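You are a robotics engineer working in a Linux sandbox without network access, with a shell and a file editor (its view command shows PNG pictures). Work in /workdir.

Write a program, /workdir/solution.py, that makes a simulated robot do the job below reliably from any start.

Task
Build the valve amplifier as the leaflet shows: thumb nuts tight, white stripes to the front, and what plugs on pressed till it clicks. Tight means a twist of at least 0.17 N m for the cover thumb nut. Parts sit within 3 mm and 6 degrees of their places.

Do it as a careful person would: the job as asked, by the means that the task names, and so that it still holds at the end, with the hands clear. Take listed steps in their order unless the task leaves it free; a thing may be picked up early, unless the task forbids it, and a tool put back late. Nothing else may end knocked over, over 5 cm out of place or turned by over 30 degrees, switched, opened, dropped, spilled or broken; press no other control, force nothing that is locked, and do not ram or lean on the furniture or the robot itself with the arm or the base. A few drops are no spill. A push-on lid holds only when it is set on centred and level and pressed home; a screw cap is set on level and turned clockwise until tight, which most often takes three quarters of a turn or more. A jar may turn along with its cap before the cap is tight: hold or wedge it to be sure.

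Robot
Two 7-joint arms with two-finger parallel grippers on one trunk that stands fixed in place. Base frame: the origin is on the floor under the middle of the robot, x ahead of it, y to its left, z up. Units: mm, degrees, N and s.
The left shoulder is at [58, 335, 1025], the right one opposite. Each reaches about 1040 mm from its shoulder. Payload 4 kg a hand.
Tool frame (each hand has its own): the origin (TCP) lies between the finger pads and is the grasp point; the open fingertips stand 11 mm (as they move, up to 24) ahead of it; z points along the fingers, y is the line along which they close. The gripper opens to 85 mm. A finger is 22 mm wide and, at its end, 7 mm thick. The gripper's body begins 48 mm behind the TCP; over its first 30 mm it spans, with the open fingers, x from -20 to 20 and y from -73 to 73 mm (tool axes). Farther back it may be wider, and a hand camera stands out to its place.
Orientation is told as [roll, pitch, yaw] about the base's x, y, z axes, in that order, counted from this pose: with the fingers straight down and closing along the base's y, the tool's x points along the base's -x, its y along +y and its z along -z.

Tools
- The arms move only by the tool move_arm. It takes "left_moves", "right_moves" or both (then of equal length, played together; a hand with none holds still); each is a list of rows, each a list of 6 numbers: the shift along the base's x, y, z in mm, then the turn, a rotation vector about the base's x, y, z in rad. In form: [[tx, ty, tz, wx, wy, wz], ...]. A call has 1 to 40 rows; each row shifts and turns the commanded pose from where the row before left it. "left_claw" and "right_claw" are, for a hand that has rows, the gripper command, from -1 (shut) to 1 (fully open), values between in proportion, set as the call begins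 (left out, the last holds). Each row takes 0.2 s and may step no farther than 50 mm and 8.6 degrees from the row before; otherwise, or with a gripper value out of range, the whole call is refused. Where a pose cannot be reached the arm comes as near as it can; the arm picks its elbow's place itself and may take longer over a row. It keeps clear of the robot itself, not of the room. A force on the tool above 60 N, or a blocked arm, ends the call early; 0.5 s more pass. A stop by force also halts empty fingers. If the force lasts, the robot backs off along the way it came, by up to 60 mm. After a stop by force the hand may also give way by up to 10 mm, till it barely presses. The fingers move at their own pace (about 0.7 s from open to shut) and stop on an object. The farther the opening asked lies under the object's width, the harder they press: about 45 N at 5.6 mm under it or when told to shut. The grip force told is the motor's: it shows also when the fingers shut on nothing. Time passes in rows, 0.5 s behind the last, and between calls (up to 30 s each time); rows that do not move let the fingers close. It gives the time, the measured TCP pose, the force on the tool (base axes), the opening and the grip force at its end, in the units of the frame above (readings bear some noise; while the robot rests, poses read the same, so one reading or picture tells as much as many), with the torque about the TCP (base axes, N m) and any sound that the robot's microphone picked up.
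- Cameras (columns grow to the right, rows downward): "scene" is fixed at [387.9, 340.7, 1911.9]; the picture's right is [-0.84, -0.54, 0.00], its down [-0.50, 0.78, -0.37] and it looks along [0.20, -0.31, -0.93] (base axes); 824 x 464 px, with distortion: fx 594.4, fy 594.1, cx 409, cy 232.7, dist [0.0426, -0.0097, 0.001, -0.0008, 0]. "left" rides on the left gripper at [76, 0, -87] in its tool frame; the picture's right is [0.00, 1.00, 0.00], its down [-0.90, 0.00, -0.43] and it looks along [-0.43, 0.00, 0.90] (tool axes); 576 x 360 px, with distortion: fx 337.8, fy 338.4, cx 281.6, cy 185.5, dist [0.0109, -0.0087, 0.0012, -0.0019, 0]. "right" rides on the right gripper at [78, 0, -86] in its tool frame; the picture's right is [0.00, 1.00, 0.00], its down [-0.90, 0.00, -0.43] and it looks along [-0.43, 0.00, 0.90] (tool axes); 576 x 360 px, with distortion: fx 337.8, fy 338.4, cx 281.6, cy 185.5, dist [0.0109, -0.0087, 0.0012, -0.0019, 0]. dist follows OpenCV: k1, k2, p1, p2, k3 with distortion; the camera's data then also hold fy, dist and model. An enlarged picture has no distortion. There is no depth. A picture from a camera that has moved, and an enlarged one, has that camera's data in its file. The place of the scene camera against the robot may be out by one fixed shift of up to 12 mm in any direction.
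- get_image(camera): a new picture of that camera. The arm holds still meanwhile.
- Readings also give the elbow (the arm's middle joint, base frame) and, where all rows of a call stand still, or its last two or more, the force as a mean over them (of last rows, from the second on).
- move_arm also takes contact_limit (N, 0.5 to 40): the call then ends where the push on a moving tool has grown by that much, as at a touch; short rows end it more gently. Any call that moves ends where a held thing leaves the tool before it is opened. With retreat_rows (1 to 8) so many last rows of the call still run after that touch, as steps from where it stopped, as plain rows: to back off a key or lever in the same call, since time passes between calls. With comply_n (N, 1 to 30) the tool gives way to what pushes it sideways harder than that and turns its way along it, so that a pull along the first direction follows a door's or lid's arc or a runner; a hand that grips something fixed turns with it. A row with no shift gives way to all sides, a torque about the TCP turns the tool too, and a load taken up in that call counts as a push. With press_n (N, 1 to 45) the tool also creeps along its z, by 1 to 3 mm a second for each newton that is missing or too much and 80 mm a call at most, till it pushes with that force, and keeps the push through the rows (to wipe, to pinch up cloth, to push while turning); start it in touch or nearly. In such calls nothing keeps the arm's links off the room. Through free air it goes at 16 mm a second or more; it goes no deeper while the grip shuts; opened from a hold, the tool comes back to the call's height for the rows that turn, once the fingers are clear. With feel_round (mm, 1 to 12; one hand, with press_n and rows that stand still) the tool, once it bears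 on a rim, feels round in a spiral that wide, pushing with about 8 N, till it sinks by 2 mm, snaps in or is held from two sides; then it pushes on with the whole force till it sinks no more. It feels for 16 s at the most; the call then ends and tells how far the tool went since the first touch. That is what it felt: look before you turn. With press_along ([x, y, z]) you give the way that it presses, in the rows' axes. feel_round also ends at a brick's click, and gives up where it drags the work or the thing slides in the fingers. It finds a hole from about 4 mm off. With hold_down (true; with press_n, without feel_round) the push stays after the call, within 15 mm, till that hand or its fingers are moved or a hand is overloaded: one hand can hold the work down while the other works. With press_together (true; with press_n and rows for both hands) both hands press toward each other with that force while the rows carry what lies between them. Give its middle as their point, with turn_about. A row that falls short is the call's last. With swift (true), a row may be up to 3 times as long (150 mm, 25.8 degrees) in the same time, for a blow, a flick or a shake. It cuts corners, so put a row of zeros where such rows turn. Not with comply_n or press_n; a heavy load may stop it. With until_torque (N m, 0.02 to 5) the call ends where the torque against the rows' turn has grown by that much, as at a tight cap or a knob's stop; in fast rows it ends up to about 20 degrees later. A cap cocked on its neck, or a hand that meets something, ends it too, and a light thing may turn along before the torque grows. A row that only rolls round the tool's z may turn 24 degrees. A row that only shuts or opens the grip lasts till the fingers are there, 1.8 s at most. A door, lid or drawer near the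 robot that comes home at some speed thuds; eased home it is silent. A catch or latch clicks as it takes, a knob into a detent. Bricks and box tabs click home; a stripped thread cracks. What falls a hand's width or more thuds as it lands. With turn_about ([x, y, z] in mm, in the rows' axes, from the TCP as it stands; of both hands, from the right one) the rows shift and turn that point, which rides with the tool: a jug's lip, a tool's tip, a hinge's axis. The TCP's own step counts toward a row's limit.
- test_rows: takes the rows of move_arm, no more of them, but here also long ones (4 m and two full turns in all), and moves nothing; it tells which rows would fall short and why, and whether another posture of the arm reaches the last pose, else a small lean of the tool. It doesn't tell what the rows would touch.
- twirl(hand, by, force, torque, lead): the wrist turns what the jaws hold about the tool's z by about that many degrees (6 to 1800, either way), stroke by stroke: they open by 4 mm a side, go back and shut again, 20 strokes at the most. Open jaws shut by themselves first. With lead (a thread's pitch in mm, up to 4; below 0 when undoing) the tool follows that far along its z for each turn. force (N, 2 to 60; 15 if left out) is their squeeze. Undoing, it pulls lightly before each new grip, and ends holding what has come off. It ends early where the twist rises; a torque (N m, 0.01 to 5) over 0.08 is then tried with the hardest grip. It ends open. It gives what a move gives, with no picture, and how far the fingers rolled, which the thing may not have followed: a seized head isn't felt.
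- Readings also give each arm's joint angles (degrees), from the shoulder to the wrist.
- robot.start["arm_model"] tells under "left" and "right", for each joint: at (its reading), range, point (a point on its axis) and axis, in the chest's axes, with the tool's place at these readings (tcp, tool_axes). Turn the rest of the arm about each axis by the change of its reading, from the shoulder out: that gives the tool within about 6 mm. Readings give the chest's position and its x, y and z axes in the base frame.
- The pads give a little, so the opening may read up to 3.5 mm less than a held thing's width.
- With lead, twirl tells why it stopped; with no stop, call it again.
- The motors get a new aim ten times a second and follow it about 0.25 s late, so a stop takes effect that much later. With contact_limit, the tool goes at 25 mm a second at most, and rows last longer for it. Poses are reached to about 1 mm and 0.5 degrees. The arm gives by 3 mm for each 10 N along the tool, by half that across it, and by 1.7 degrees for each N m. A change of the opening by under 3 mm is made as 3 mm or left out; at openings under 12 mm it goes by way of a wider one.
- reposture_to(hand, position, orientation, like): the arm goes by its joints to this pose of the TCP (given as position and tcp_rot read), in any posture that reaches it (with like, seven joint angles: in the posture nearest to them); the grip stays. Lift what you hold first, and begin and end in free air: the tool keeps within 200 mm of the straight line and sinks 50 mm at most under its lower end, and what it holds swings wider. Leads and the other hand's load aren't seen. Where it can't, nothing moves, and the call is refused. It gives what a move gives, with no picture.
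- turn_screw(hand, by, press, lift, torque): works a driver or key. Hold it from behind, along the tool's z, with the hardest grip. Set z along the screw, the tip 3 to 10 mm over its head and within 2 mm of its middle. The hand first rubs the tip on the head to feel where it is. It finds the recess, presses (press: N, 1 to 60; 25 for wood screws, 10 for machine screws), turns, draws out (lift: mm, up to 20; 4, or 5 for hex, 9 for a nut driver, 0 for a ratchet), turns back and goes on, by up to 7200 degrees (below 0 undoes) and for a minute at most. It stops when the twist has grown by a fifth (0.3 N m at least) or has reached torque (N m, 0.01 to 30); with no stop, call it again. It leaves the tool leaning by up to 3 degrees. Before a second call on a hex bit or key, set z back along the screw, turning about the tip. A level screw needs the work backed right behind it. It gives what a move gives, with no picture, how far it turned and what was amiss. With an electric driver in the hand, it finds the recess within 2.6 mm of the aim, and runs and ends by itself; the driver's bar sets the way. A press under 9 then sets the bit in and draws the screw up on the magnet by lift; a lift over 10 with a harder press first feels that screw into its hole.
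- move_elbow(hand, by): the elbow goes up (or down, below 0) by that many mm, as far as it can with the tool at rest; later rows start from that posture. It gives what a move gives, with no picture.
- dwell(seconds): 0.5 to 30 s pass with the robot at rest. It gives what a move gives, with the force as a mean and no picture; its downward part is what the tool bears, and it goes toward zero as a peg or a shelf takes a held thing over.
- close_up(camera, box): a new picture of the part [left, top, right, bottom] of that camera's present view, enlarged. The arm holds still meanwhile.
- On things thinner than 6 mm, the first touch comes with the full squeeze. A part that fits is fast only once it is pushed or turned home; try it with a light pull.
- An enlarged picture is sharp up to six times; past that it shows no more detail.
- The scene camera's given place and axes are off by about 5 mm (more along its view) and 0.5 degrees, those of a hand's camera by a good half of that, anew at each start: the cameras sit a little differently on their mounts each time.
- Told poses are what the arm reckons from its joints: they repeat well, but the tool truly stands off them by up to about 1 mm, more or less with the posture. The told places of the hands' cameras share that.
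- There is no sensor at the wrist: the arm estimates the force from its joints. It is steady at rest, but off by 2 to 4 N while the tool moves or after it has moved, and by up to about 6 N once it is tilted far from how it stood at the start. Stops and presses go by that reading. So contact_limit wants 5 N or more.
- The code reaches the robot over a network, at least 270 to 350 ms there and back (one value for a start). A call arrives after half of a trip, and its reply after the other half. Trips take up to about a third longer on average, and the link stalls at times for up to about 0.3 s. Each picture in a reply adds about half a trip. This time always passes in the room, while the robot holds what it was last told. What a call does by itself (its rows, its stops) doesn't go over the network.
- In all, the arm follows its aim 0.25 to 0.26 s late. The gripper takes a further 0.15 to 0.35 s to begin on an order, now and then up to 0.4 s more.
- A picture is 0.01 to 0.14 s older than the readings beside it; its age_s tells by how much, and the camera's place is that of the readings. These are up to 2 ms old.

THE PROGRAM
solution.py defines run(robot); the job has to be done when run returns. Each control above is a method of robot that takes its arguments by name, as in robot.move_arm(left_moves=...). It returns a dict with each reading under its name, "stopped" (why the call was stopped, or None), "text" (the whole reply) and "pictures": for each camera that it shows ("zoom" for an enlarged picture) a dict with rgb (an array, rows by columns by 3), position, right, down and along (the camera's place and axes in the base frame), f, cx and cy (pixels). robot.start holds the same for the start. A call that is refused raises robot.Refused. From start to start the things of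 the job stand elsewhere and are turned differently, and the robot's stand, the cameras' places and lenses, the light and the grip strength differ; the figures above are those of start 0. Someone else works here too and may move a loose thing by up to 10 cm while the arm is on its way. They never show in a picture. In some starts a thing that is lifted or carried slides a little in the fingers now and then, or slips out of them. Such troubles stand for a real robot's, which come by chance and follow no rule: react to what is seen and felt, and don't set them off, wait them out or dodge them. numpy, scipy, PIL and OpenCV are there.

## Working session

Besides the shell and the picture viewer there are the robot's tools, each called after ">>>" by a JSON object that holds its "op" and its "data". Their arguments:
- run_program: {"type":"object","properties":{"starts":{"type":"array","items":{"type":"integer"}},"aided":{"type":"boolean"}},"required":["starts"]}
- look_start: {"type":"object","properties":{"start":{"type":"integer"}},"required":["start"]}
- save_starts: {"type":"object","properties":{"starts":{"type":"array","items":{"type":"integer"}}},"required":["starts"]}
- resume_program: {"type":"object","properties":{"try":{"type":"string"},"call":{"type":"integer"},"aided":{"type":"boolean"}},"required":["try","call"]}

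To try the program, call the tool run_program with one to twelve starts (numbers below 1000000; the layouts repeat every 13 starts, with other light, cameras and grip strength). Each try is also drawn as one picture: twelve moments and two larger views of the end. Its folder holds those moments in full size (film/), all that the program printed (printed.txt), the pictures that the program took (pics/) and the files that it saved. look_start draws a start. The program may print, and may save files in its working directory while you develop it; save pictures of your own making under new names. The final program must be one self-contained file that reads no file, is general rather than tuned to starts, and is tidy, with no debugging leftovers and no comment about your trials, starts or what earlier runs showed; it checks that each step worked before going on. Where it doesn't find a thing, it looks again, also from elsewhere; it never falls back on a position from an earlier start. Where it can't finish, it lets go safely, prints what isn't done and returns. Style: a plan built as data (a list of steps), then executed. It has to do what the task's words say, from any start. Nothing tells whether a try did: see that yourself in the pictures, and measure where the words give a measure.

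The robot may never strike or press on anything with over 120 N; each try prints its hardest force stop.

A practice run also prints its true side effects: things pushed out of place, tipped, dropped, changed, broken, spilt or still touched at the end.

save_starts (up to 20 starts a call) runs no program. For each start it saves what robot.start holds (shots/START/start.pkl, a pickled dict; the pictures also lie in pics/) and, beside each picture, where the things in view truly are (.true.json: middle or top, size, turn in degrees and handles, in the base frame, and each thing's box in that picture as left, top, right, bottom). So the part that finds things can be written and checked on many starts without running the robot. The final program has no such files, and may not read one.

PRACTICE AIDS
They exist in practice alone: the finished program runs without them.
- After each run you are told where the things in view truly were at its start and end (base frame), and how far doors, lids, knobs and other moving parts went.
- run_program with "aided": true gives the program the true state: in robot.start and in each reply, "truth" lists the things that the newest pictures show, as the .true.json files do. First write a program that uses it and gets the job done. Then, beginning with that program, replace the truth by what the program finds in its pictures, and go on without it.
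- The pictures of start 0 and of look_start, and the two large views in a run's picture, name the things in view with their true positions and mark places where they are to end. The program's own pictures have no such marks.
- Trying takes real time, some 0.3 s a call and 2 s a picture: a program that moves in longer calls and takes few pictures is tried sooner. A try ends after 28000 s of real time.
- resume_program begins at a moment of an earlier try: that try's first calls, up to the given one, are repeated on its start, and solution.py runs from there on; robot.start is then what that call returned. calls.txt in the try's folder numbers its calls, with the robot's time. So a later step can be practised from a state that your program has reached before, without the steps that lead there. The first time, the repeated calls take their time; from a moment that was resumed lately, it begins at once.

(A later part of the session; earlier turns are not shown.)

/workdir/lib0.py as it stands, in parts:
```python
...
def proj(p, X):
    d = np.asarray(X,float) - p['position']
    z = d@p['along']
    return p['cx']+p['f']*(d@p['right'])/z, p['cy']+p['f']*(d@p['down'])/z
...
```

View /workdir/view/a.png

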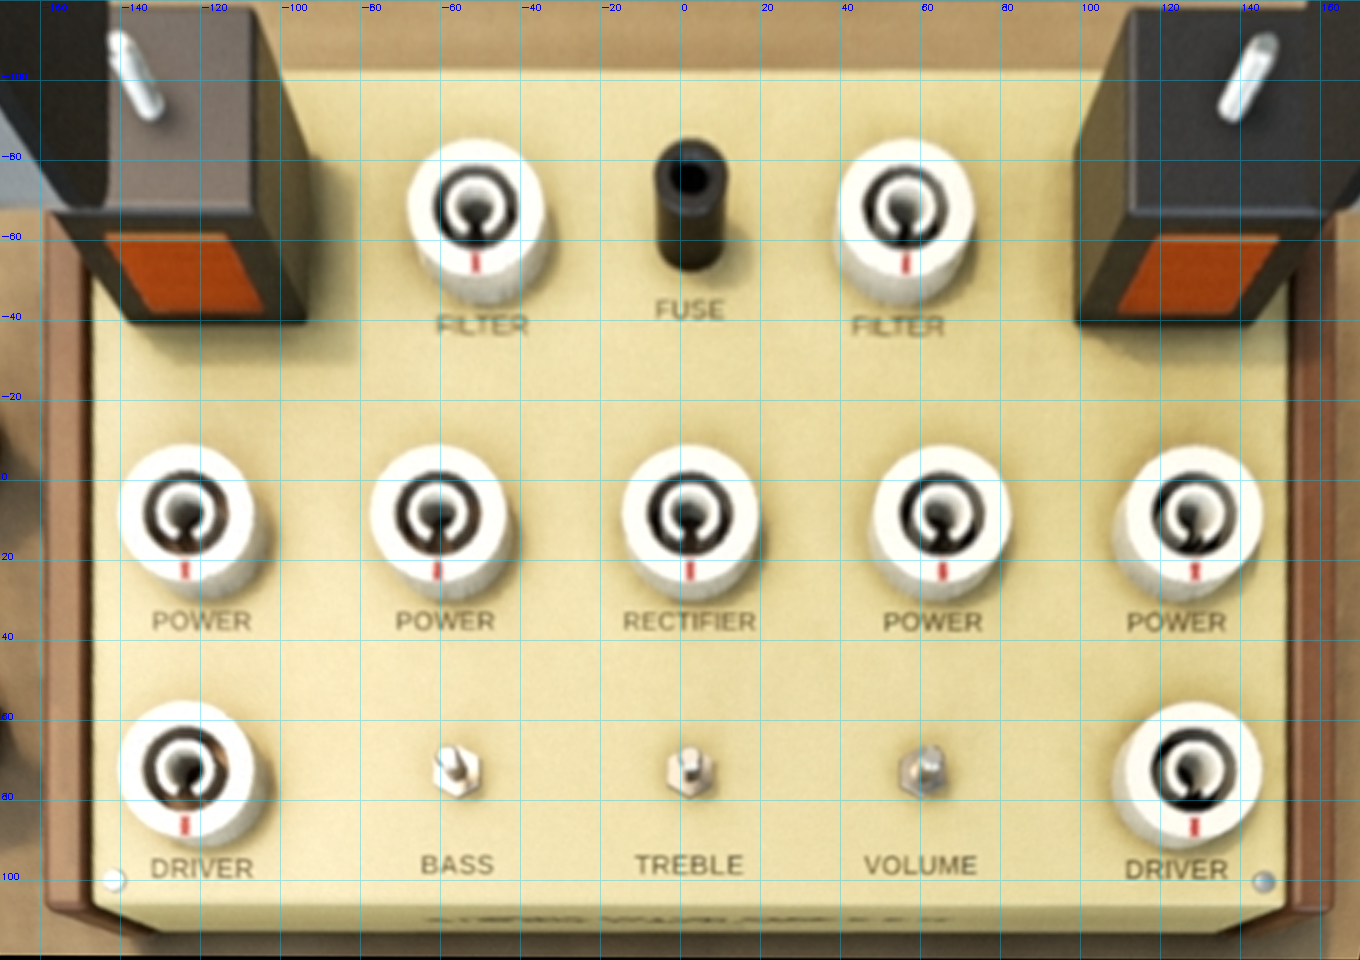

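View /workdir/view/b.png

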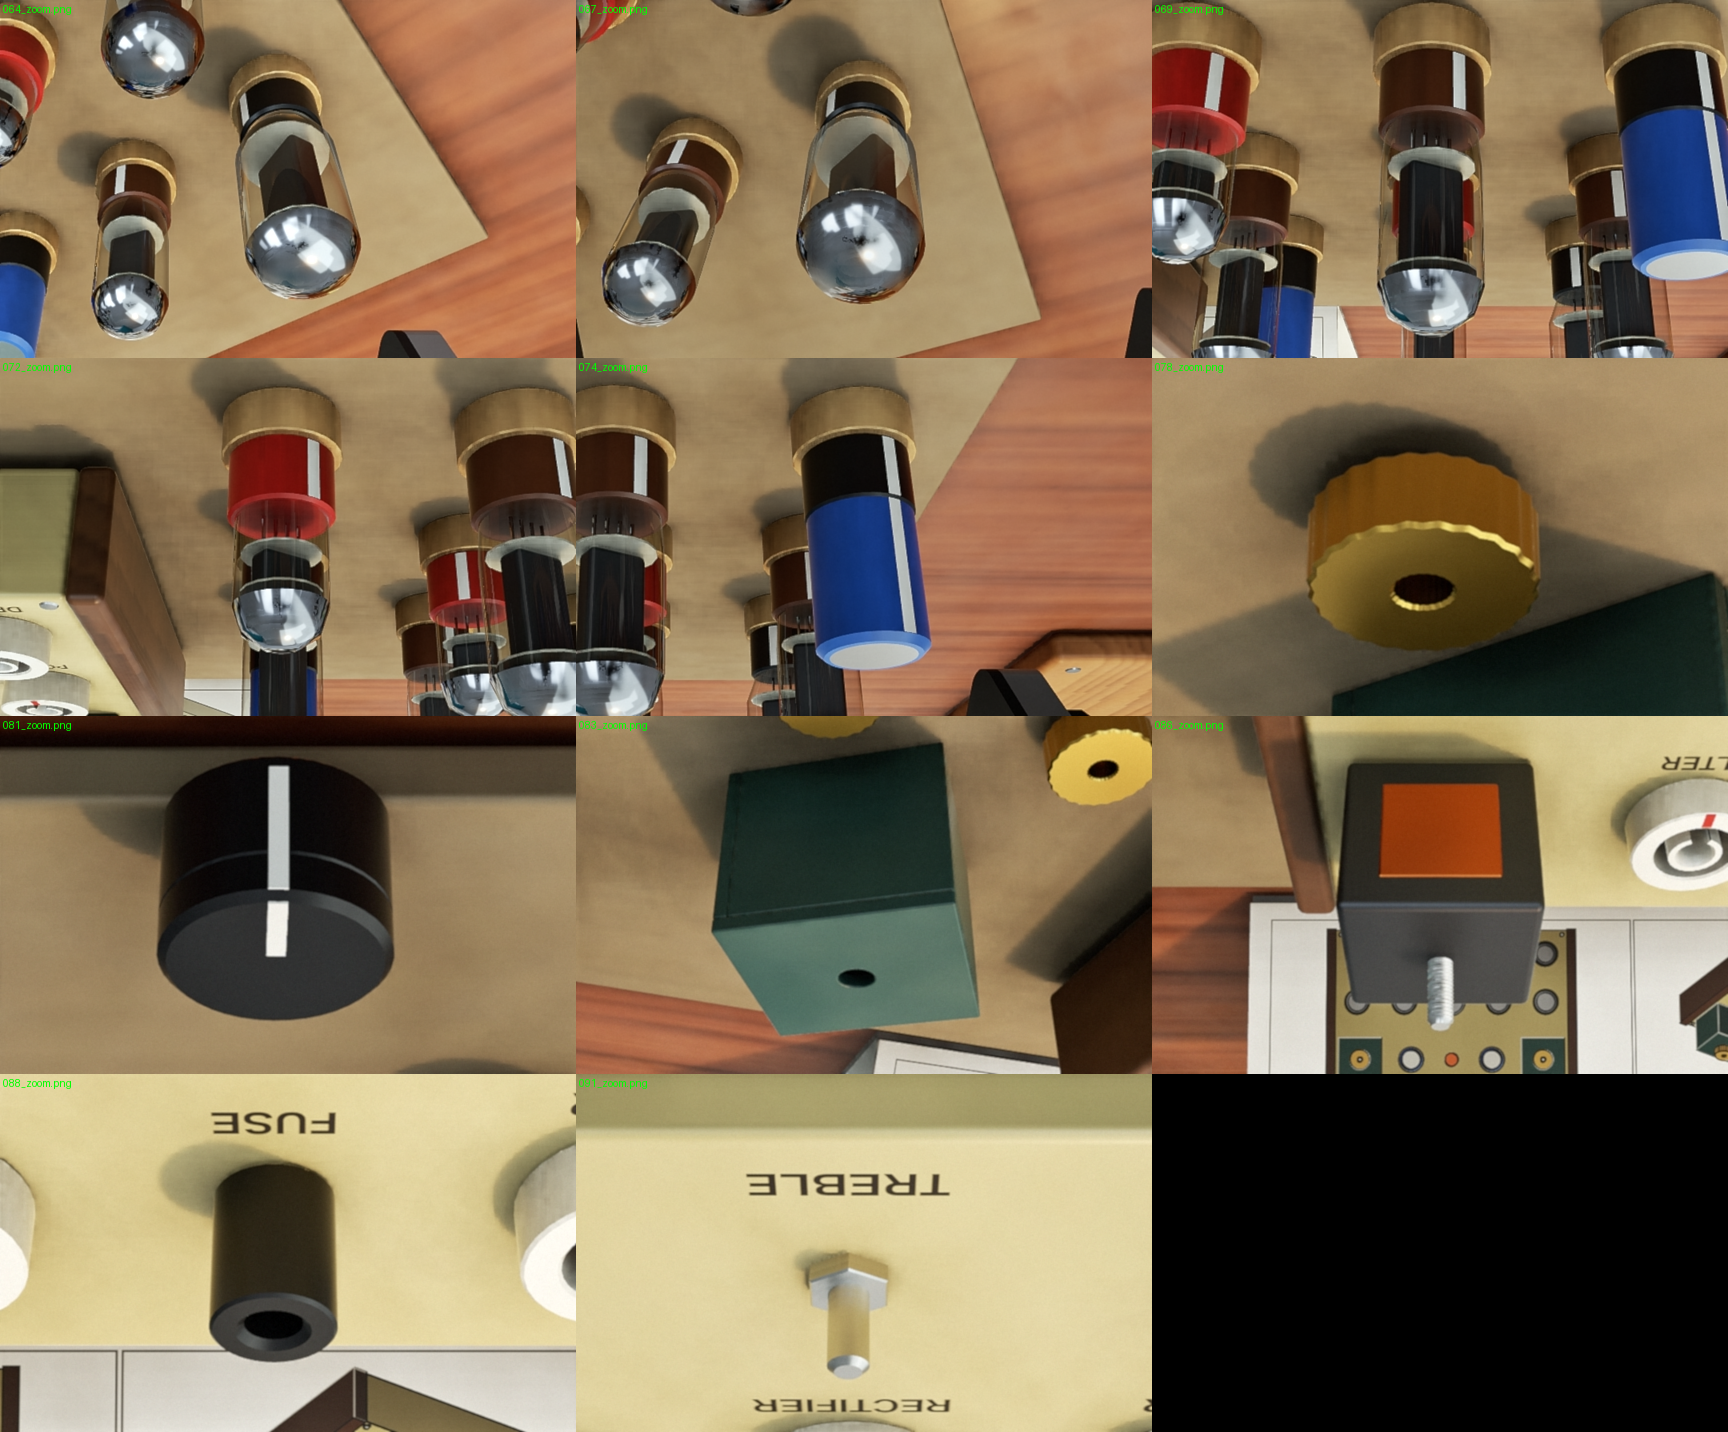

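```bash
mkdir -p /workdir/src; cd /workdir
cat > src/10_geom.py <<'EOF'
import itertools
from dataclasses import dataclass, field

import cv2
import numpy as np
from scipy import ndimage
from scipy.spatial.transform import Rotation

# ---------------------------------------------------------------------------
# Poses: 4 x 4 matrices, in mm and degrees
# ---------------------------------------------------------------------------

X, Y, Z = np.eye(3)


def unit(v):
    v = np.asarray(v, float)
    return v / np.maximum(np.linalg.norm(v, axis=-1, keepdims=True), 1e-12)


def pose(rotation=None, position=(0, 0, 0)):
    T = np.eye(4)
    if rotation is not None:
        T[:3, :3] = rotation
    T[:3, 3] = position
    return T


def shift(*offset):
    return pose(None, offset[0] if len(offset) == 1 else offset)


def turn(axis, degrees, about=(0, 0, 0)):
    R = cv2.Rodrigues(unit(axis) * np.radians(degrees))[0]
    return pose(R, about - R @ about)


def twist(step, about):
    """The motion of a shift step[:3] and a rotation vector step[3:] about a point."""
    R = cv2.Rodrigues(np.asarray(step[3:], float))[0]
    return pose(R, about - R @ about + step[:3])


def inverse(T):
    return pose(T[:3, :3].T, -T[:3, :3].T @ T[:3, 3])


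def apply(T, points):
    return np.asarray(points, float) @ T[:3, :3].T + T[:3, 3]


def rotvec(R):
    return Rotation.from_matrix(R).as_rotvec()


def angle_between(A, B):
    return np.degrees(np.linalg.norm(rotvec(A[:3, :3] @ B[:3, :3].T)))


def distance(A, B):
    return np.linalg.norm(A[:3, 3] - B[:3, 3])


def wrap(degrees, period=360):
    return (degrees + period / 2) % period - period / 2


def heading(v):
    return np.degrees(np.arctan2(v[1], v[0]))


def lean(T):
    """How far the z axis of a pose is off the upright."""
    return np.degrees(np.arccos(np.clip(T[2, 2], -1, 1)))
EOF
cat > src/20_shape.py <<'EOF'


# ---------------------------------------------------------------------------
# Shapes: turned profiles, boxes and painted marks
# ---------------------------------------------------------------------------

# Each material's colour in an evenly exposed picture.
COLOURS = {
    "mat": (168, 142, 102), "table": (180, 100, 68), "plate": (232, 218, 150), "wall": (150, 135, 80),
    "cheek": (120, 72, 48), "china": (250, 246, 235), "china side": (205, 195, 175), "hole": (25, 22, 18),
    "groove": (70, 62, 52), "mark": (215, 65, 60), "iron": (58, 56, 54), "winding": (175, 75, 25),
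    "steel": (190, 185, 170), "green top": (78, 118, 98), "green": (36, 66, 54), "brass": (205, 165, 60),
    "brass side": (150, 105, 35), "orange": (230, 125, 50), "black": (36, 33, 30), "stripe": (225, 222, 212),
    "blue": (35, 70, 170), "lid": (215, 212, 205), "red": (170, 35, 30), "brown": (78, 38, 22),
    "glass": (90, 80, 65), "mirror": (90, 95, 102), "wood top": (225, 190, 125), "wood": (165, 125, 70),
    "finger": (45, 44, 44),
}
MATERIAL = {name: index for index, name in enumerate(COLOURS)}
PALETTE = np.array(list(COLOURS.values()), float)
SHINY = np.array([name in ("steel", "mirror", "glass", "finger", "lid") for name in COLOURS])


class Shape:
    """A solid in its own frame, which can be traced by rays and gives its edges.

    lathes: ((x, y), profile); a profile is r, z, material, r, z, ... and runs upward on the outside.
    boxes: (low corner, high corner, side material, top material).
    marks: thin boxes of paint, as (low corner, high corner, material).
    """

    def __init__(self, lathes=(), boxes=(), marks=()):
        self.lathes, self.boxes, self.marks = list(lathes), list(boxes), list(marks)
        bands = [(*centre, *profile[i:i + 2], *profile[i + 3:i + 5], MATERIAL[profile[i + 2]])
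                 for centre, profile in self.lathes for i in range(0, len(profile) - 2, 3)]
        self.bands = np.array(bands, float).reshape(-1, 7)
        blocks = self.boxes + [(low, high, paint, paint) for low, high, paint in self.marks]
        self.blocks = np.array([(*low, *high, MATERIAL[side], MATERIAL[top])
                                for low, high, side, top in blocks], float).reshape(-1, 8)
        x, y, r0, z0, r1, z1, _ = self.bands.T
        r = np.maximum(r0, r1)
        self.low = np.vstack([np.c_[x - r, y - r, np.minimum(z0, z1)], self.blocks[:, :3]]).min(0)
        self.high = np.vstack([np.c_[x + r, y + r, np.maximum(z0, z1)], self.blocks[:, 3:6]]).max(0)
        self.middle = (self.low + self.high) / 2
        self.radius = np.linalg.norm(self.high - self.low) / 2
        self.drums = self._drums()

    def _drums(self):
        """Upright cylinders (x, y, r, bottom, top) that enclose the turned parts."""
        drums = []
        for x, y, r0, z0, r1, z1, _ in self.bands:
            if z1 > z0:
                r = max(r0, r1)
                if drums and drums[-1][:2] == [x, y] and abs(drums[-1][2] - r) < 1.5 and drums[-1][4] >= z0:
                    drums[-1][2], drums[-1][4] = max(drums[-1][2], r), z1
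                else:
                    drums.append([x, y, r, z0, z1])
        return np.array(drums, float).reshape(-1, 5)

    def gap(self, points):
        """The distance from each point to the solid, below zero inside it."""
        p = points[:, None, :]
        x, y, r, bottom, top = self.drums.T
        outside = np.stack([np.hypot(p[..., 0] - x, p[..., 1] - y) - r,
                            np.maximum(bottom - p[..., 2], p[..., 2] - top)], -1)
        boxes = self.blocks[:len(self.boxes)]
        gaps = [np.linalg.norm(np.maximum(d, 0), axis=-1) + np.minimum(d.max(-1), 0)
                for d in (outside, np.maximum(boxes[:, :3] - p, p - boxes[:, 3:6]))]
        return np.hstack(gaps).min(1)

    def trace(self, eye, rays):
        """The distance along each ray to the surface (inf for a miss), and the material there."""
        d = np.where(np.abs(rays) < 1e-9, 1e-9, rays)[:, None, :]
        depths, materials = [], []
        with np.errstate(all="ignore"):
            if len(self.bands):
                x, y, r0, z0, r1, z1, material = self.bands.T
                ox, oy, dx, dy, dz = eye[0] - x, eye[1] - y, d[..., 0], d[..., 1], d[..., 2]
                flat = z1 == z0
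                slope = (r1 - r0) / np.where(flat, 1, z1 - z0)
                r_eye = r0 + slope * (eye[2] - z0)
                a = dx * dx + dy * dy - (slope * dz) ** 2
                b = ox * dx + oy * dy - r_eye * slope * dz
                root = np.sqrt(b * b - a * (ox * ox + oy * oy - r_eye ** 2))
                t = (-b - np.sign(z1 - z0) * root) / a
                z = eye[2] + t * dz
                on_cone = (z - z0) * (z - z1) <= 0
                t_flat = (z0 - eye[2]) / dz
                r = np.hypot(ox + t_flat * dx, oy + t_flat * dy)
                t = np.where(flat, t_flat, t)
                hit = np.where(flat, (r - r0) * (r - r1) <= 0, on_cone) & (t > 0)
                depths.append(np.where(hit, t, np.inf))
                materials.append(np.broadcast_to(material, t.shape))
            if len(self.blocks):
                t0, t1 = (self.blocks[:, :3] - eye) / d, (self.blocks[:, 3:6] - eye) / d
                enter = np.minimum(t0, t1)
                t = enter.max(-1)
                depths.append(np.where((t <= np.maximum(t0, t1).min(-1)) & (t > 0), t, np.inf))
                materials.append(np.where(enter[..., 2] == t, self.blocks[:, 7], self.blocks[:, 6]))
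        depths, materials = np.hstack(depths), np.hstack(materials)
        first = np.arange(len(rays)), depths.argmin(1)
        return depths[first], materials[first].astype(int)

    def edges(self, eye, spacing):
        """Points on the creases and on the outline as seen from the eye, with their tangents."""
        points, tangents = [], []

        def along(length):
            count = max(1, int(round(length / spacing)))
            return (np.arange(count) + 0.5) / count

        for x, y, r in {(x, y, (r, z)) for x, y, r0, z0, r1, z1, _ in self.bands
                        for r, z in ((r0, z0), (r1, z1)) if r > 0}:
            r, z = r
            a = 2 * np.pi * along(max(2 * np.pi * r, 12 * spacing))
            points.append(np.c_[x + r * np.cos(a), y + r * np.sin(a), z + 0 * a])
            tangents.append(np.c_[-np.sin(a), np.cos(a), 0 * a])
        for x, y, r0, z0, r1, z1, _ in self.bands:
            if z1 - z0 < 1.5:
                continue
            s = along(np.hypot(r1 - r0, z1 - z0))
            r, z, slope = r0 + s * (r1 - r0), z0 + s * (z1 - z0), (r1 - r0) / (z1 - z0)
            cosine = (r0 + slope * (eye[2] - z0)) / max(np.hypot(eye[0] - x, eye[1] - y), 1e-6)
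            if abs(cosine) < 1:
                for a in np.arctan2(eye[1] - y, eye[0] - x) + np.array([-1, 1]) * np.arccos(cosine):
                    points.append(np.c_[x + r * np.cos(a), y + r * np.sin(a), z])
                    tangents.append(np.tile(unit([slope * np.cos(a), slope * np.sin(a), 1]), (len(s), 1)))
        for block in self.blocks:
            low, size = block[:3], block[3:6] - block[:3]
            for axis, corner in itertools.product(range(3), itertools.product((0, 1), repeat=2)):
                across = np.insert(np.array(corner, float), axis, 0)
                if size[axis] > 1 and not np.any((size < 1) & (across == 1)):
                    direction = np.eye(3)[axis]
                    points.append(low + size * (across + np.outer(along(size[axis]), direction)))
                    tangents.append(np.tile(direction, (len(points[-1]), 1)))
        return np.vstack(points), np.vstack(tangents)


@dataclass(eq=False)
class Body:
    """A shape at a pose in the base frame."""
    shape: Shape
    pose: np.ndarray

    @property
    def middle(self):
        return apply(self.pose, self.shape.middle)

    def gap(self, points):
        return self.shape.gap(apply(inverse(self.pose), points))


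def trace(bodies, eye, rays):
    """For each ray: the distance to the first body met, its material and its number (-1 for none)."""
    depth, material, owner = np.full(len(rays), np.inf), np.full(len(rays), -1), np.full(len(rays), -1)
    for number, body in enumerate(bodies):
        to_middle = body.middle - eye
        near = np.flatnonzero(to_middle @ to_middle - (rays @ to_middle) ** 2 < body.shape.radius ** 2)
        if len(near):
            t, m = body.shape.trace(apply(inverse(body.pose), eye), rays[near] @ body.pose[:3, :3])
            closer = t < depth[near]
            depth[near[closer]], material[near[closer]], owner[near[closer]] = t[closer], m[closer], number
    return depth, material, owner
EOF
cat > src/40_view.py <<'EOF'


# ---------------------------------------------------------------------------
# Pictures, and fitting a shape to its edges in them
# ---------------------------------------------------------------------------

class View:
    """A picture without distortion, and the pose of its camera (x right, y down, z ahead)."""

    def __init__(self, picture, correction=np.eye(4)):
        u, _, vt = np.linalg.svd(np.c_[picture["right"], picture["down"], picture["along"]])
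        self.told = pose(u @ vt, picture["position"])
        self.pose = self.told @ correction
        self.f, self.centre = picture["f"], np.array([picture["cx"], picture["cy"]])
        self.rgb = cv2.GaussianBlur(np.asarray(picture["rgb"], np.float32), (0, 0), 0.7)
        self.size = np.array(self.rgb.shape[1::-1])

    @property
    def eye(self):
        return self.pose[:3, 3]

    def project(self, points):
        p = (np.asarray(points, float) - self.eye) @ self.pose[:3, :3]
        return p[..., :2] / np.maximum(p[..., 2:], 1e-3) * self.f + self.centre

    def rays(self, pixels):
        p = (np.asarray(pixels, float) - self.centre) / self.f
        return unit(np.concatenate([p, np.ones_like(p[..., :1])], -1) @ self.pose[:3, :3].T)

    def grain(self, points):
        """The size of a pixel in mm at these points."""
        return (np.asarray(points, float) - self.eye) @ self.pose[:3, 2] / self.f

    def shows(self, pixels, margin=2):
        return np.all((pixels >= margin) & (pixels <= self.size - 1 - margin), axis=-1)

    def sample(self, pixels, image=None):
        image = self.rgb if image is None else image
        flat = np.asarray(pixels, np.float32).reshape(-1, 2)
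        padded = np.resize(flat, (-(-len(flat) // 1024), 1024, 2))
        values = cv2.remap(image, padded, None, cv2.INTER_LINEAR, borderMode=cv2.BORDER_REPLICATE)
        return values.reshape(-1, *image.shape[2:])[:len(flat)].reshape(*pixels.shape[:-1], *image.shape[2:])


class Outline:
    """The edges of a body that a view should show, with the change of colour expected across each."""

    def __init__(self, view, body, others, spacing):
        self.view = view
        local, tangents = body.shape.edges(apply(inverse(body.pose), view.eye), spacing)
        points = apply(body.pose, local)
        keep = view.shows(view.project(points), 4) & (view.grain(points) > 0)
        self.local, self.tangents = local[keep], tangents[keep]
        points, pixels, normals = self.at(body.pose)
        grain, reach = view.grain(points), np.linalg.norm(points - view.eye, axis=1)
        beside = normals * np.maximum(0.3 / grain, 1.0)[:, None]
        (d0, m0, o0), (d1, m1, o1) = (trace([body, *others], view.eye, view.rays(pixels + side * beside))
                                      for side in (-1, 1))
        slack = 2.5 + 3 * grain
        own = ((o0 == 0) & (np.abs(d0 - reach) < slack + 2)) | ((o1 == 0) & (np.abs(d1 - reach) < slack + 2))
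        hidden = ((o0 != 0) & (d0 < reach - 2)) | ((o1 != 0) & (d1 < reach - 2)) | (np.minimum(d0, d1) < reach - slack - 3)
        step = PALETTE[m1] - PALETTE[m0]
        vague = SHINY[m0] | SHINY[m1] | (m0 < 0) | (m1 < 0)
        clear = (m0 != m1) & (vague | (np.linalg.norm(step, axis=1) > 30))
        keep = own & ~hidden & clear & (m0 != MATERIAL["glass"]) & (m1 != MATERIAL["glass"])
        self.local, self.tangents = self.local[keep], self.tangents[keep]
        self.step, self.vague, self.sides = unit(step[keep]), vague[keep], np.c_[m0, m1][keep]

    def at(self, T):
        """The edge points with the body at this pose, their pixels and their normals in the picture."""
        points = apply(T, self.local)
        pixels = self.view.project(points)
        along = unit(self.view.project(points + 0.1 * self.tangents @ T[:3, :3].T) - pixels)
        return points, pixels, np.c_[-along[:, 1], along[:, 0]]

    def responses(self, T, reach):
        """How much the picture looks like each edge, at offsets (mm) across it."""
        points, pixels, normals = self.at(T)
        grain = self.view.grain(points)
        pitch = max(np.median(grain) * 0.7, reach / 25)
        count = int(np.ceil(reach / pitch)) + 3
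        offsets = np.arange(-count, count + 1) * pitch
        spots = pixels[:, None] + normals[:, None] * (offsets / grain[:, None])[..., None]
        along = np.c_[normals[:, 1], -normals[:, 0]][:, None]
        colours = sum(self.view.sample(spots + k * along) for k in (-1.5, 0, 1.5)) / 3
        change = (colours[:, 4:] - colours[:, :-4] + colours[:, 3:-1] - colours[:, 1:-3]) / 1.5
        signed = np.maximum(np.einsum("ijk,ik->ij", change, self.step), 0)
        response = np.where(self.vague[:, None], 0.7 * np.linalg.norm(change, axis=2), signed)
        return offsets[2:-2], response * self.view.shows(spots[:, 2:-2])

    def measure(self, T, reach):
        """For each edge point: the offset (mm) of the likeliest edge nearby, and its weight."""
        offsets, response = self.responses(T, reach)
        inner = response[:, 1:-1]
        peak = (inner >= response[:, :-2]) & (inner > response[:, 2:])
        merit = peak * inner / (inner + 60) * np.exp(-0.5 * (offsets[1:-1] / reach) ** 2)
        rows, best = np.arange(len(response)), merit.argmax(1) + 1
        before, here, after = (response[rows, best + k] for k in (-1, 0, 1))
        fraction = np.clip(0.5 * (after - before) / np.maximum(2 * here - before - after, 1e-6), -0.5, 0.5)
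        weight = np.clip((here - 6) / 20, 0, 1) * (merit.max(1) > 0)
        return offsets[best] + fraction * (offsets[1] - offsets[0]), weight

    def jacobian(self, T, about):
        """How each edge point moves across its edge (mm) with a shift, and a turn about a point."""
        points, pixels, normals = self.at(T)
        slant = -np.sum(normals * (pixels - self.view.centre), axis=1) / self.view.f
        across = np.c_[normals, slant] @ self.view.pose[:3, :3].T
        return np.c_[across, np.cross(points - about, across)]


@dataclass
class Fit:
    pose: np.ndarray
    support: float = 0.0  # the share of the expected edges that were seen
    count: int = 0  # how many edge points were seen
    information: np.ndarray = None  # inverse covariance of the pose, about the shape's middle


def belief(shifts, turns, axes=np.eye(3)):
    """The inverse covariance of a pose with these deviations (mm, degrees) along and about the axes."""
    frame = np.kron(np.eye(2), axes)
    return frame @ np.diag(1 / np.r_[np.broadcast_to(shifts, 3), np.radians(np.broadcast_to(turns, 3))] ** 2) @ frame.T


def fit_edges(views, body, prior, others=(), reaches=(3, 2, 1, 0.6), spacing=2.0):
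    """Moves a body till its edges lie on those of the pictures. others(view) may hide it or lie behind."""
    T, start = body.pose, body.pose
    about = body.middle
    fit = Fit(T)
    for reach in reaches:
        outlines = [Outline(view, Body(body.shape, T), others(view) if others else (), spacing) for view in views]
        outlines = [outline for outline in outlines if len(outline.local) > 3]
        if not outlines:
            return Fit(T)
        for _ in range(2):
            rows, offsets, weights, noise = [], [], [], []
            for outline in outlines:
                grain = np.median(outline.view.grain(apply(T, outline.local)))
                offset, weight = outline.measure(T, max(reach, 1.5 * grain))
                rows.append(outline.jacobian(T, about))
                offsets.append(offset)
                weights.append(weight)
                noise.append(np.full(len(offset), max(0.15, 0.5 * grain)))
            J, offsets, weights, noise = np.vstack(rows), *map(np.concatenate, (offsets, weights, noise))
            moved = T @ inverse(start)
            so_far = np.r_[apply(moved, about) - about, rotvec(moved[:3, :3])]
            step = np.zeros(6)
            for scale in (reach, reach / 2, reach / 3, reach / 4):
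                misfit = (offsets - J @ step) / np.maximum(scale, noise)
                w = weights / (1 + misfit ** 2) ** 2 / (3 * np.maximum(noise, scale / 2)) ** 2
                information = J.T @ (J * w[:, None])
                step = np.linalg.solve(information + prior, J.T @ (w * offsets) - prior @ so_far)
            T = twist(step, about) @ T
        seen = weights * (np.abs(offsets - J @ step) < 3 * noise)
        fit = Fit(T, seen.sum() / len(seen), int(seen.sum()), information)
    return fit
EOF
cat > dev.py <<'EOF'
import glob,pickle,sys,time
def load(upto='99'):
    g={'__name__':'devmod'}
    import types
    m=types.ModuleType('devmod'); sys.modules['devmod']=m
    src=''.join(open(f).read() for f in sorted(glob.glob('/workdir/src/*.py')) if f.split('/')[-1][:2]<=upto)
    open('/tmp/all.py','w').write(src)
    exec(compile(src,'/tmp/all.py','exec'),m.__dict__)
    return {k:v for k,v in m.__dict__.items() if not k.startswith('__')}
def overlay(G,view,bodies,others=(),S=2,spacing=1.5,fine=True):
    import cv2,numpy as np
    im=cv2.resize(np.clip(view.rgb,0,255).astype('u1'),None,fx=S,fy=S,interpolation=cv2.INTER_CUBIC)
    for b in bodies:
        o=G['Outline'](view,b,[x for x in others if x is not b],spacing)
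        if len(o.local)<2: continue
        P,px,n=o.at(b.pose); off,w=o.measure(b.pose,1.0); g=view.grain(P)
        for p,nn,f,ww,gg in zip(px,n,off,w,g):
            ok=ww>0.3 and abs(f)<max(.45,1.5*gg)
            cv2.circle(im,tuple(((p+.5)*S*16-8).astype(int)),16,(0,255,0) if ok else (255,0,255),-1,cv2.LINE_AA,4)
    return im
def save(name,ims,cols=2):
    import cv2,numpy as np
    H=max(i.shape[0] for i in ims);W=max(i.shape[1] for i in ims)
    rows=(len(ims)+cols-1)//cols
    M=np.zeros((rows*H,cols*W,3),'u1')
    for k,i in enumerate(ims): M[k//cols*H:k//cols*H+i.shape[0],k%cols*W:k%cols*W+i.shape[1]]=i
    cv2.imwrite('/workdir/view/'+name+'.png',M[...,::-1])
EOF
cat > t1.py <<'EOF'
from dev import *
G=load(); globals().update(G)
D=pickle.load(open('runs/007_start1/cal.pkl','rb'))
P0=dict(hs=12,ro=17,rg=10.7,dx=63,ym=-8.3,yb=68,yf=-72,xb=54,xt=120,yt=64,wt=22,ht=42,W=150,Dp=105,fy=66,fh=25,fr=8.5,px=58,py=-70,sr=3,stud=65)
def chassis(p):
    globals().update(p)
    socks=[(k*dx,ym) for k in range(-2,3)]+[(-xb,yb),(xb,yb),(-2*dx,yf),(2*dx,yf)]
    L=[(c,(ro,0,'china side',ro,hs,'china',rg,hs,'groove',0,hs)) for c in socks]
    L+=[((0,fy),(fr,0,'black',fr,fh,'black',0,fh))]
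    L+=[((s*xt,yt),(sr,ht,'steel',sr,stud-1,'steel',sr-1,stud,'steel',0,stud)) for s in (-1,1)]
    B=[((-W,-Dp,-40),(W,Dp,0),'wall','plate')]+[((s*xt-wt,yt-wt,0),(s*xt+wt,yt+wt,ht),'iron','iron') for s in (-1,1)]
    B+=[((W,-107,-40),(162,107,2),'cheek','cheek'),((-162,-107,-40),(-W,107,2),'cheek','cheek')]
    return Shape(L,B,[((x-1,y-16,hs),(x+1,y-11.5,hs+.05),'mark') for x,y in socks])
S=chassis(P0)
ground=Body(Shape(boxes=[((520,-400,750),(850,380,761),'mat','mat')]),np.eye(4))
T0=shift(700,-20,801)@turn(Z,-90)
ims=[]
for i in (0,1,5,6):
    v=View(D[i]['pic']); t=time.time()
    f=fit_edges([v],Body(S,T0),belief(10,2),lambda v:[ground],reaches=(4,3,2,1,.6),spacing=3)
    print(i,f.pose[:3,3].round(2),np.degrees(rotvec(f.pose[:3,:3]@T0[:3,:3].T)).round(2),f.support,f.count,time.time()-t)
    ims.append(overlay(G,v,[Body(S,f.pose)],[ground],1.5,3))
save('a',ims)
EOF
python3 t1.py
```

```text
0 [699.84 -22.42 801.2 ] [-0.04 -0.18 -0.1 ] 0.5653902588083319 864 0.18651366233825684
1 [698.53 -22.27 805.16] [ 0.06 -0.01 -0.03] 0.7036411736443231 443 0.08491396903991699
5 [703.47 -22.42 797.56] [ 0.22 -1.44 -0.31] 0.29274347656152877 383 0.12975621223449707
6 [700.11 -19.73 803.9 ] [ 0.17 -0.27  0.02] 0.6576994378602843 599 0.10456085205078125
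```

View /workdir/view/a.png

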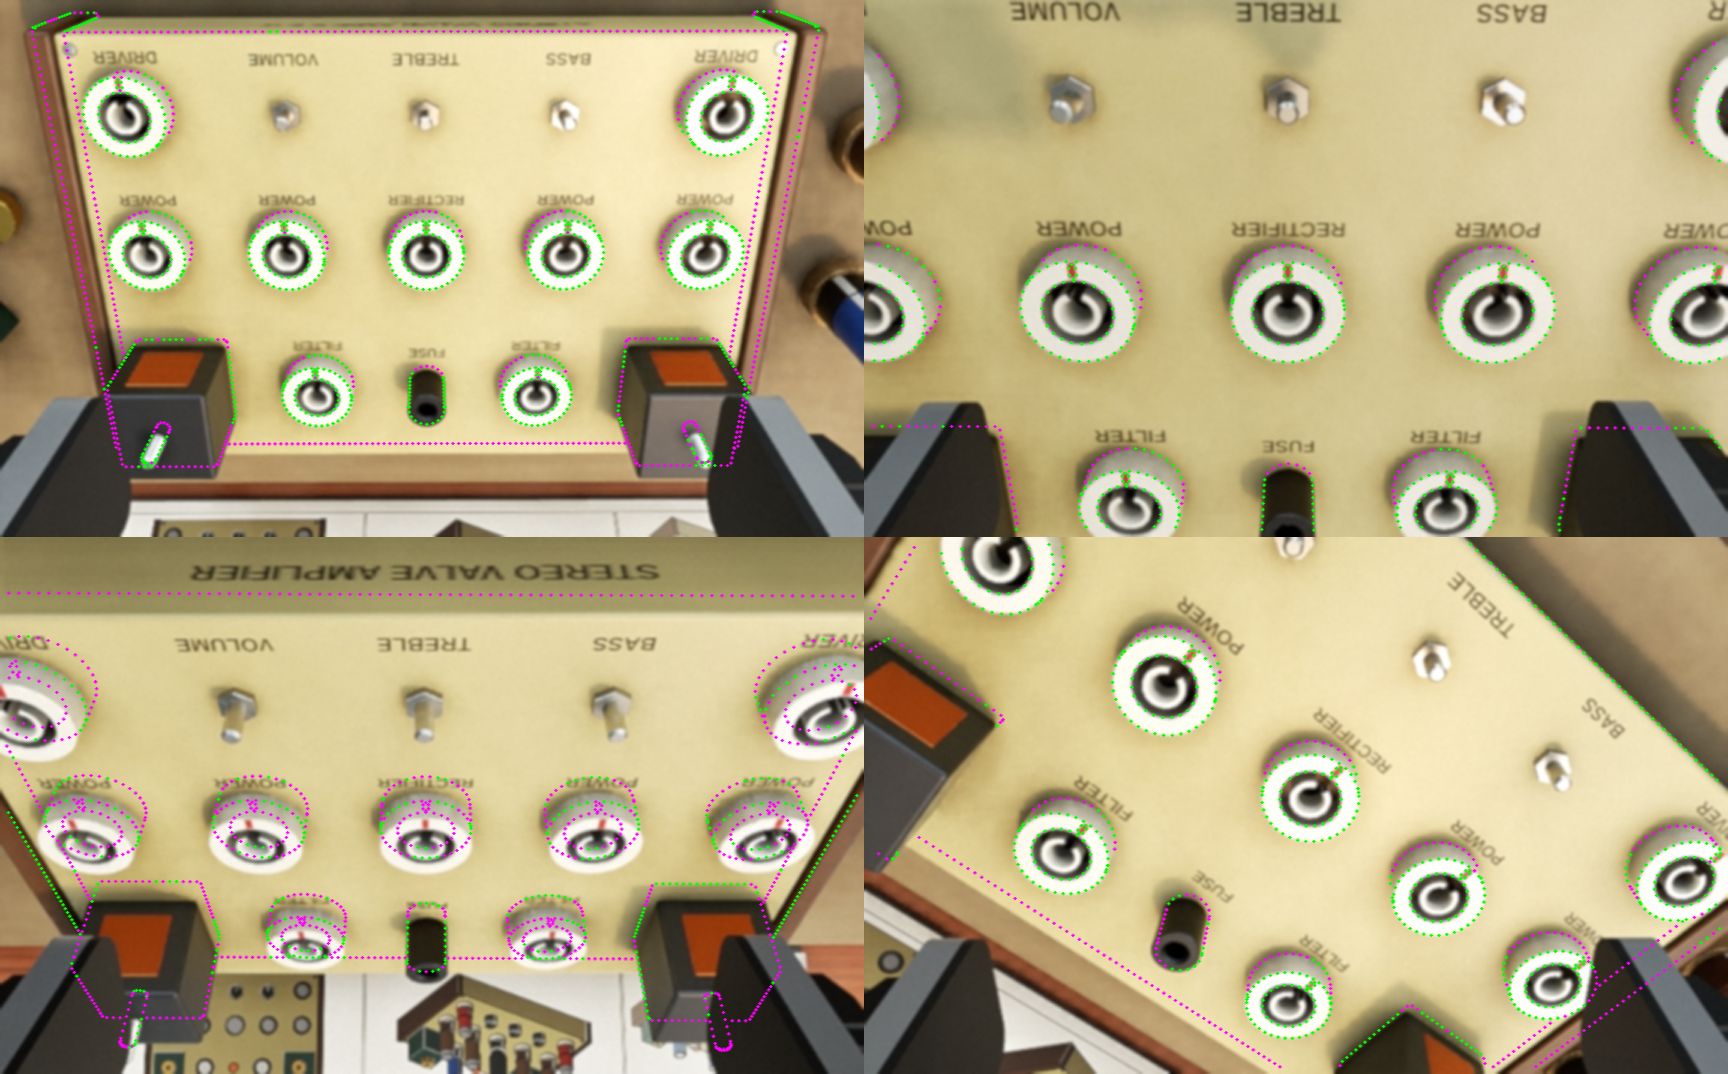

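```bash
cd /workdir; cat > ba.py <<'EOF'
from dev import *
G=load(); globals().update(G)
from scipy.spatial import cKDTree
def ba(make,P,free,views,hands,T,mounts,others,reaches,poseprior,mountsig=(3,.4),viewsig=(.5,.1),spacing=3,verbose=True):
    P=dict(P); n=len(free); V=len(views); loc=[np.zeros(6) for _ in views]
    for reach in reaches:
        S=make(P); Sp=[make({**P,k:P[k]+.2}) for k in free]
        N=n+6+12+6*V; H=np.zeros((N,N)); g=np.zeros(N); sup=[]
        about=apply(T,S.middle)
        for i,v in enumerate(views):
            v.pose=v.told@twist(mounts[hands[i]],np.zeros(3))
            Ti=twist(loc[i],about)@T
            o=Outline(v,Body(S,Ti),others(v),spacing)
            if len(o.local)<4: sup.append(0); continue
            gr=np.median(v.grain(apply(Ti,o.local)))
            off,w=o.measure(Ti,max(reach,1.5*gr)); J6=o.jacobian(Ti,about)
            J=np.zeros((len(off),N)); eye=apply(inverse(Ti),v.eye)
            for k,s in enumerate(Sp):
                q,t=s.edges(eye,.3)
                tr=cKDTree(np.c_[q,np.abs(t)*2]); j=tr.query(np.c_[o.local,np.abs(o.tangents)*2])[1]
                d=q[j]-o.local; d-=t[j]*np.sum(d*t[j],1)[:,None]
                J[:,k]=np.sum((d@Ti[:3,:3].T)*J6[:,:3],1)/.2
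            J[:,n:n+6]=J6; Je=o.jacobian(Ti,v.eye); R=v.pose[:3,:3]; h=n+6+6*(hands[i]=='right')
            J[:,h:h+3]=-Je[:,:3]@R; J[:,h+3:h+6]=-Je[:,3:]@R; J[:,n+18+6*i:n+24+6*i]=J6
            W=w/(1+(off/max(reach/2,.5*gr))**2)**2/max(.3,gr)**2
            H+=J.T@(J*W[:,None]); g+=J.T@(W*off); sup.append(np.mean(w*(np.abs(off)<max(.4,gr))))
        H[:n,:n]+=np.eye(n)/3**2; H[n:n+6,n:n+6]+=poseprior
        for hn,h in (('left',n+6),('right',n+12)):
            B=belief(*mountsig); H[h:h+6,h:h+6]+=B; g[h:h+6]-=B@mounts[hn]
        for i in range(V):
            h=n+18+6*i; B=belief(*viewsig); H[h:h+6,h:h+6]+=B; g[h:h+6]-=B@loc[i]
        s=np.linalg.solve(H,g)
        for k,name in enumerate(free): P[name]+=s[k]
        T=twist(s[n:n+6],about)@T; mounts['left']=mounts['left']+s[n+6:n+12]; mounts['right']=mounts['right']+s[n+12:n+18]
        for i in range(V): loc[i]=loc[i]+s[n+18+6*i:n+24+6*i]
    sd=np.sqrt(np.diag(np.linalg.inv(H)))
    if verbose:
        print({k:f'{P[k]:.2f}~{sd[i]:.2f}' for i,k in enumerate(free)}); print(T[:3,3].round(2),heading(T[:3,0]).round(2),lean(T).round(2),np.round(sup,2))
    return P,T,loc
EOF
cat > t1.py <<'EOF'
from ba import *
D=pickle.load(open('runs/007_start1/cal.pkl','rb'))
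P0=dict(hs=14,ro=16.7,rg=10.5,dx=62,ym=-8,yb=66,yf=-71,xb=53,xt=120,yt=65,wt=23,ht=42,W=150,Dp=105,fy=66,fh=27,fr=8.5,px=58,py=-70,sr=3,stud=66,ch=2,cw=162,cd=107,m0=11.5,m1=16,ph=18,pr=3,hh=44,fi=4.5)
def chassis(p):
    g=type('g',(),p)
    socks=[(k*g.dx,g.ym) for k in range(-2,3)]+[(-g.xb,g.yb),(g.xb,g.yb),(-2*g.dx,g.yf),(2*g.dx,g.yf)]
    L=[(c,(g.ro,0,'china side',g.ro,g.hs,'china',g.rg,g.hs,'groove',0,g.hs)) for c in socks]
    L+=[((0,g.fy),(g.fr,0,'black',g.fr,g.fh,'iron',g.fi,g.fh,'hole',0,g.fh))]
    L+=[((s*g.xt,g.yt),(g.sr,g.ht,'steel',g.sr,g.stud-1,'steel',g.sr-1,g.stud,'steel',0,g.stud)) for s in (-1,1)]
    L+=[((s*g.px,g.py),(g.pr,2,'steel',g.pr,g.ph-1,'steel',g.pr-1,g.ph,'steel',0,g.ph)) for s in (-1,0,1)]
    B=[((-g.W,-g.Dp,-g.hh),(g.W,g.Dp,0),'wall','plate')]+[((s*g.xt-g.wt,g.yt-g.wt,0),(s*g.xt+g.wt,g.yt+g.wt,g.ht),'iron','iron') for s in (-1,1)]
    B+=[((g.W,-g.cd,-g.hh),(g.cw,g.cd,g.ch),'cheek','cheek'),((-g.cw,-g.cd,-g.hh),(-g.W,g.cd,g.ch),'cheek','cheek')]
    return Shape(L,B,[((x-1,y-g.m1,g.hs),(x+1,y-g.m0,g.hs+.05),'mark') for x,y in socks])
ground=Body(Shape(boxes=[((520,-400,750),(850,380,761),'mat','mat')]),np.eye(4))
T0=shift(700,-20,805)@turn(Z,-90)
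idx=list(range(22))+[30,31,32]
views=[View(D[i]['pic']) for i in idx]; hands=[D[i]['hand'] for i in idx]
mounts=dict(left=np.zeros(6),right=np.zeros(6))
P,T,loc=ba(chassis,P0,[],views,hands,T0,mounts,lambda v:[ground],(4,4,3,3,2),belief(10,2),viewsig=(.2,.05))
P,T,loc=ba(chassis,P0,list(P0),views,hands,T,mounts,lambda v:[ground],(3,3,2,2,2,1.5,1,1,.7,.7),belief(10,2))
for h,m in mounts.items(): print(h,m[:3].round(2),np.degrees(m[3:]).round(2))
for i,l in zip(idx,loc): print(i,l[:3].round(2),np.degrees(l[3:]).round(2))
pickle.dump(mounts,open('data/mounts1.pkl','wb'))
S=chassis(P); ab=apply(T,S.middle)
save('a',[overlay(G,views[k],[Body(S,twist(loc[k],ab)@T)],[ground],1,2) for k in (0,5,6,22,23,24)],3)
EOF
python3 t1.py
```

```text
{}
[697.9  -20.75 807.25] -90.3 0.74 [0.23 0.59 0.52 0.16 0.18 0.45 0.53 0.53 0.53 0.53 0.18 0.27 0.2  0.16
 0.25 0.1  0.24 0.13 0.13 0.13 0.12 0.17 0.27 0.23 0.22]
{'hs': '11.91~0.05', 'ro': '16.45~0.02', 'rg': '10.33~0.02', 'dx': '61.01~0.09', 'ym': '-11.57~0.04', 'yb': '62.36~0.10', 'yf': '-73.56~0.11', 'xb': '51.99~0.08', 'xt': '118.34~0.17', 'yt': '63.07~0.10', 'wt': '22.42~0.04', 'ht': '43.19~0.11', 'W': '149.52~0.21', 'Dp': '104.67~0.15', 'fy': '62.74~0.11', 'fh': '22.56~0.09', 'fr': '8.65~0.03', 'px': '58.01~0.10', 'py': '-71.42~0.11', 'sr': '2.91~0.06', 'stud': '60.75~0.16', 'ch': '0.14~0.06', 'cw': '161.98~0.24', 'cd': '105.58~0.19', 'm0': '11.72~0.06', 'm1': '15.71~0.06', 'ph': '14.13~0.16', 'pr': '2.71~0.02', 'hh': '57.15~2.06', 'fi': '4.73~0.07'}
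[699.48 -19.99 810.5 ] -90.1 0.16 [0.84 0.74 0.77 0.77 0.63 0.74 0.79 0.79 0.79 0.79 0.78 0.84 0.73 0.77
 0.81 0.64 0.75 0.82 0.81 0.81 0.82 0.79 0.74 0.82 0.1 ]
left [2.71 2.17 3.77] [-0.07 -0.1  -0.31]
right [2.12 0.69 2.02] [0.08 0.02 0.05]
0 [ 0.   -0.08 -0.36] [ 0.03  0.09 -0.02]
1 [-0.18 -0.01  0.01] [-0.02  0.03 -0.04]
2 [-0.28  0.04 -0.  ] [0.02 0.   0.01]
3 [-0.37 -0.02 -0.37] [ 0.02 -0.01 -0.06]
4 [ 0.08 -0.19 -0.34] [-0.07 -0.02 -0.08]
5 [ 0.14 -0.12 -0.08] [-0.01  0.02 -0.01]
6 [-0.02 -0.05  0.3 ] [0.   0.03 0.02]
7 [0.21 0.15 0.26] [0.01 0.01 0.01]
8 [0.38 0.16 0.28] [ 0.03 -0.    0.  ]
9 [0.39 0.15 0.29] [ 0.02 -0.    0.01]
10 [ 0.39  0.11 -0.  ] [ 0.03  0.04 -0.04]
11 [ 0.33 -0.03 -0.06] [0.03 0.03 0.03]
12 [-0.19  0.09  0.2 ] [-0.02 -0.   -0.01]
13 [-0.14  0.02 -0.06] [ 0.03 -0.    0.03]
14 [-0.36  0.01  0.21] [-0.01 -0.02 -0.02]
15 [-0.27  0.06 -0.13] [ 0.01 -0.   -0.01]
16 [ 0.19 -0.52  0.37] [-0.03 -0.07 -0.06]
17 [0.24 0.11 0.09] [0.04 0.02 0.01]
18 [ 0.21 -0.13 -0.03] [0.01 0.01 0.01]
19 [ 0.13 -0.01 -0.2 ] [0.01 0.   0.  ]
20 [ 0.13  0.02 -0.16] [0.01 0.   0.  ]
21 [-0.35 -0.15 -0.01] [0.02 0.03 0.02]
30 [-0.07  0.18  0.22] [-0.13  0.05  0.17]
31 [-0.    0.3   0.63] [-0.02 -0.2   0.02]
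32 [-0.6  -0.09 -1.07] [-0.01 -0.03 -0.01]
```

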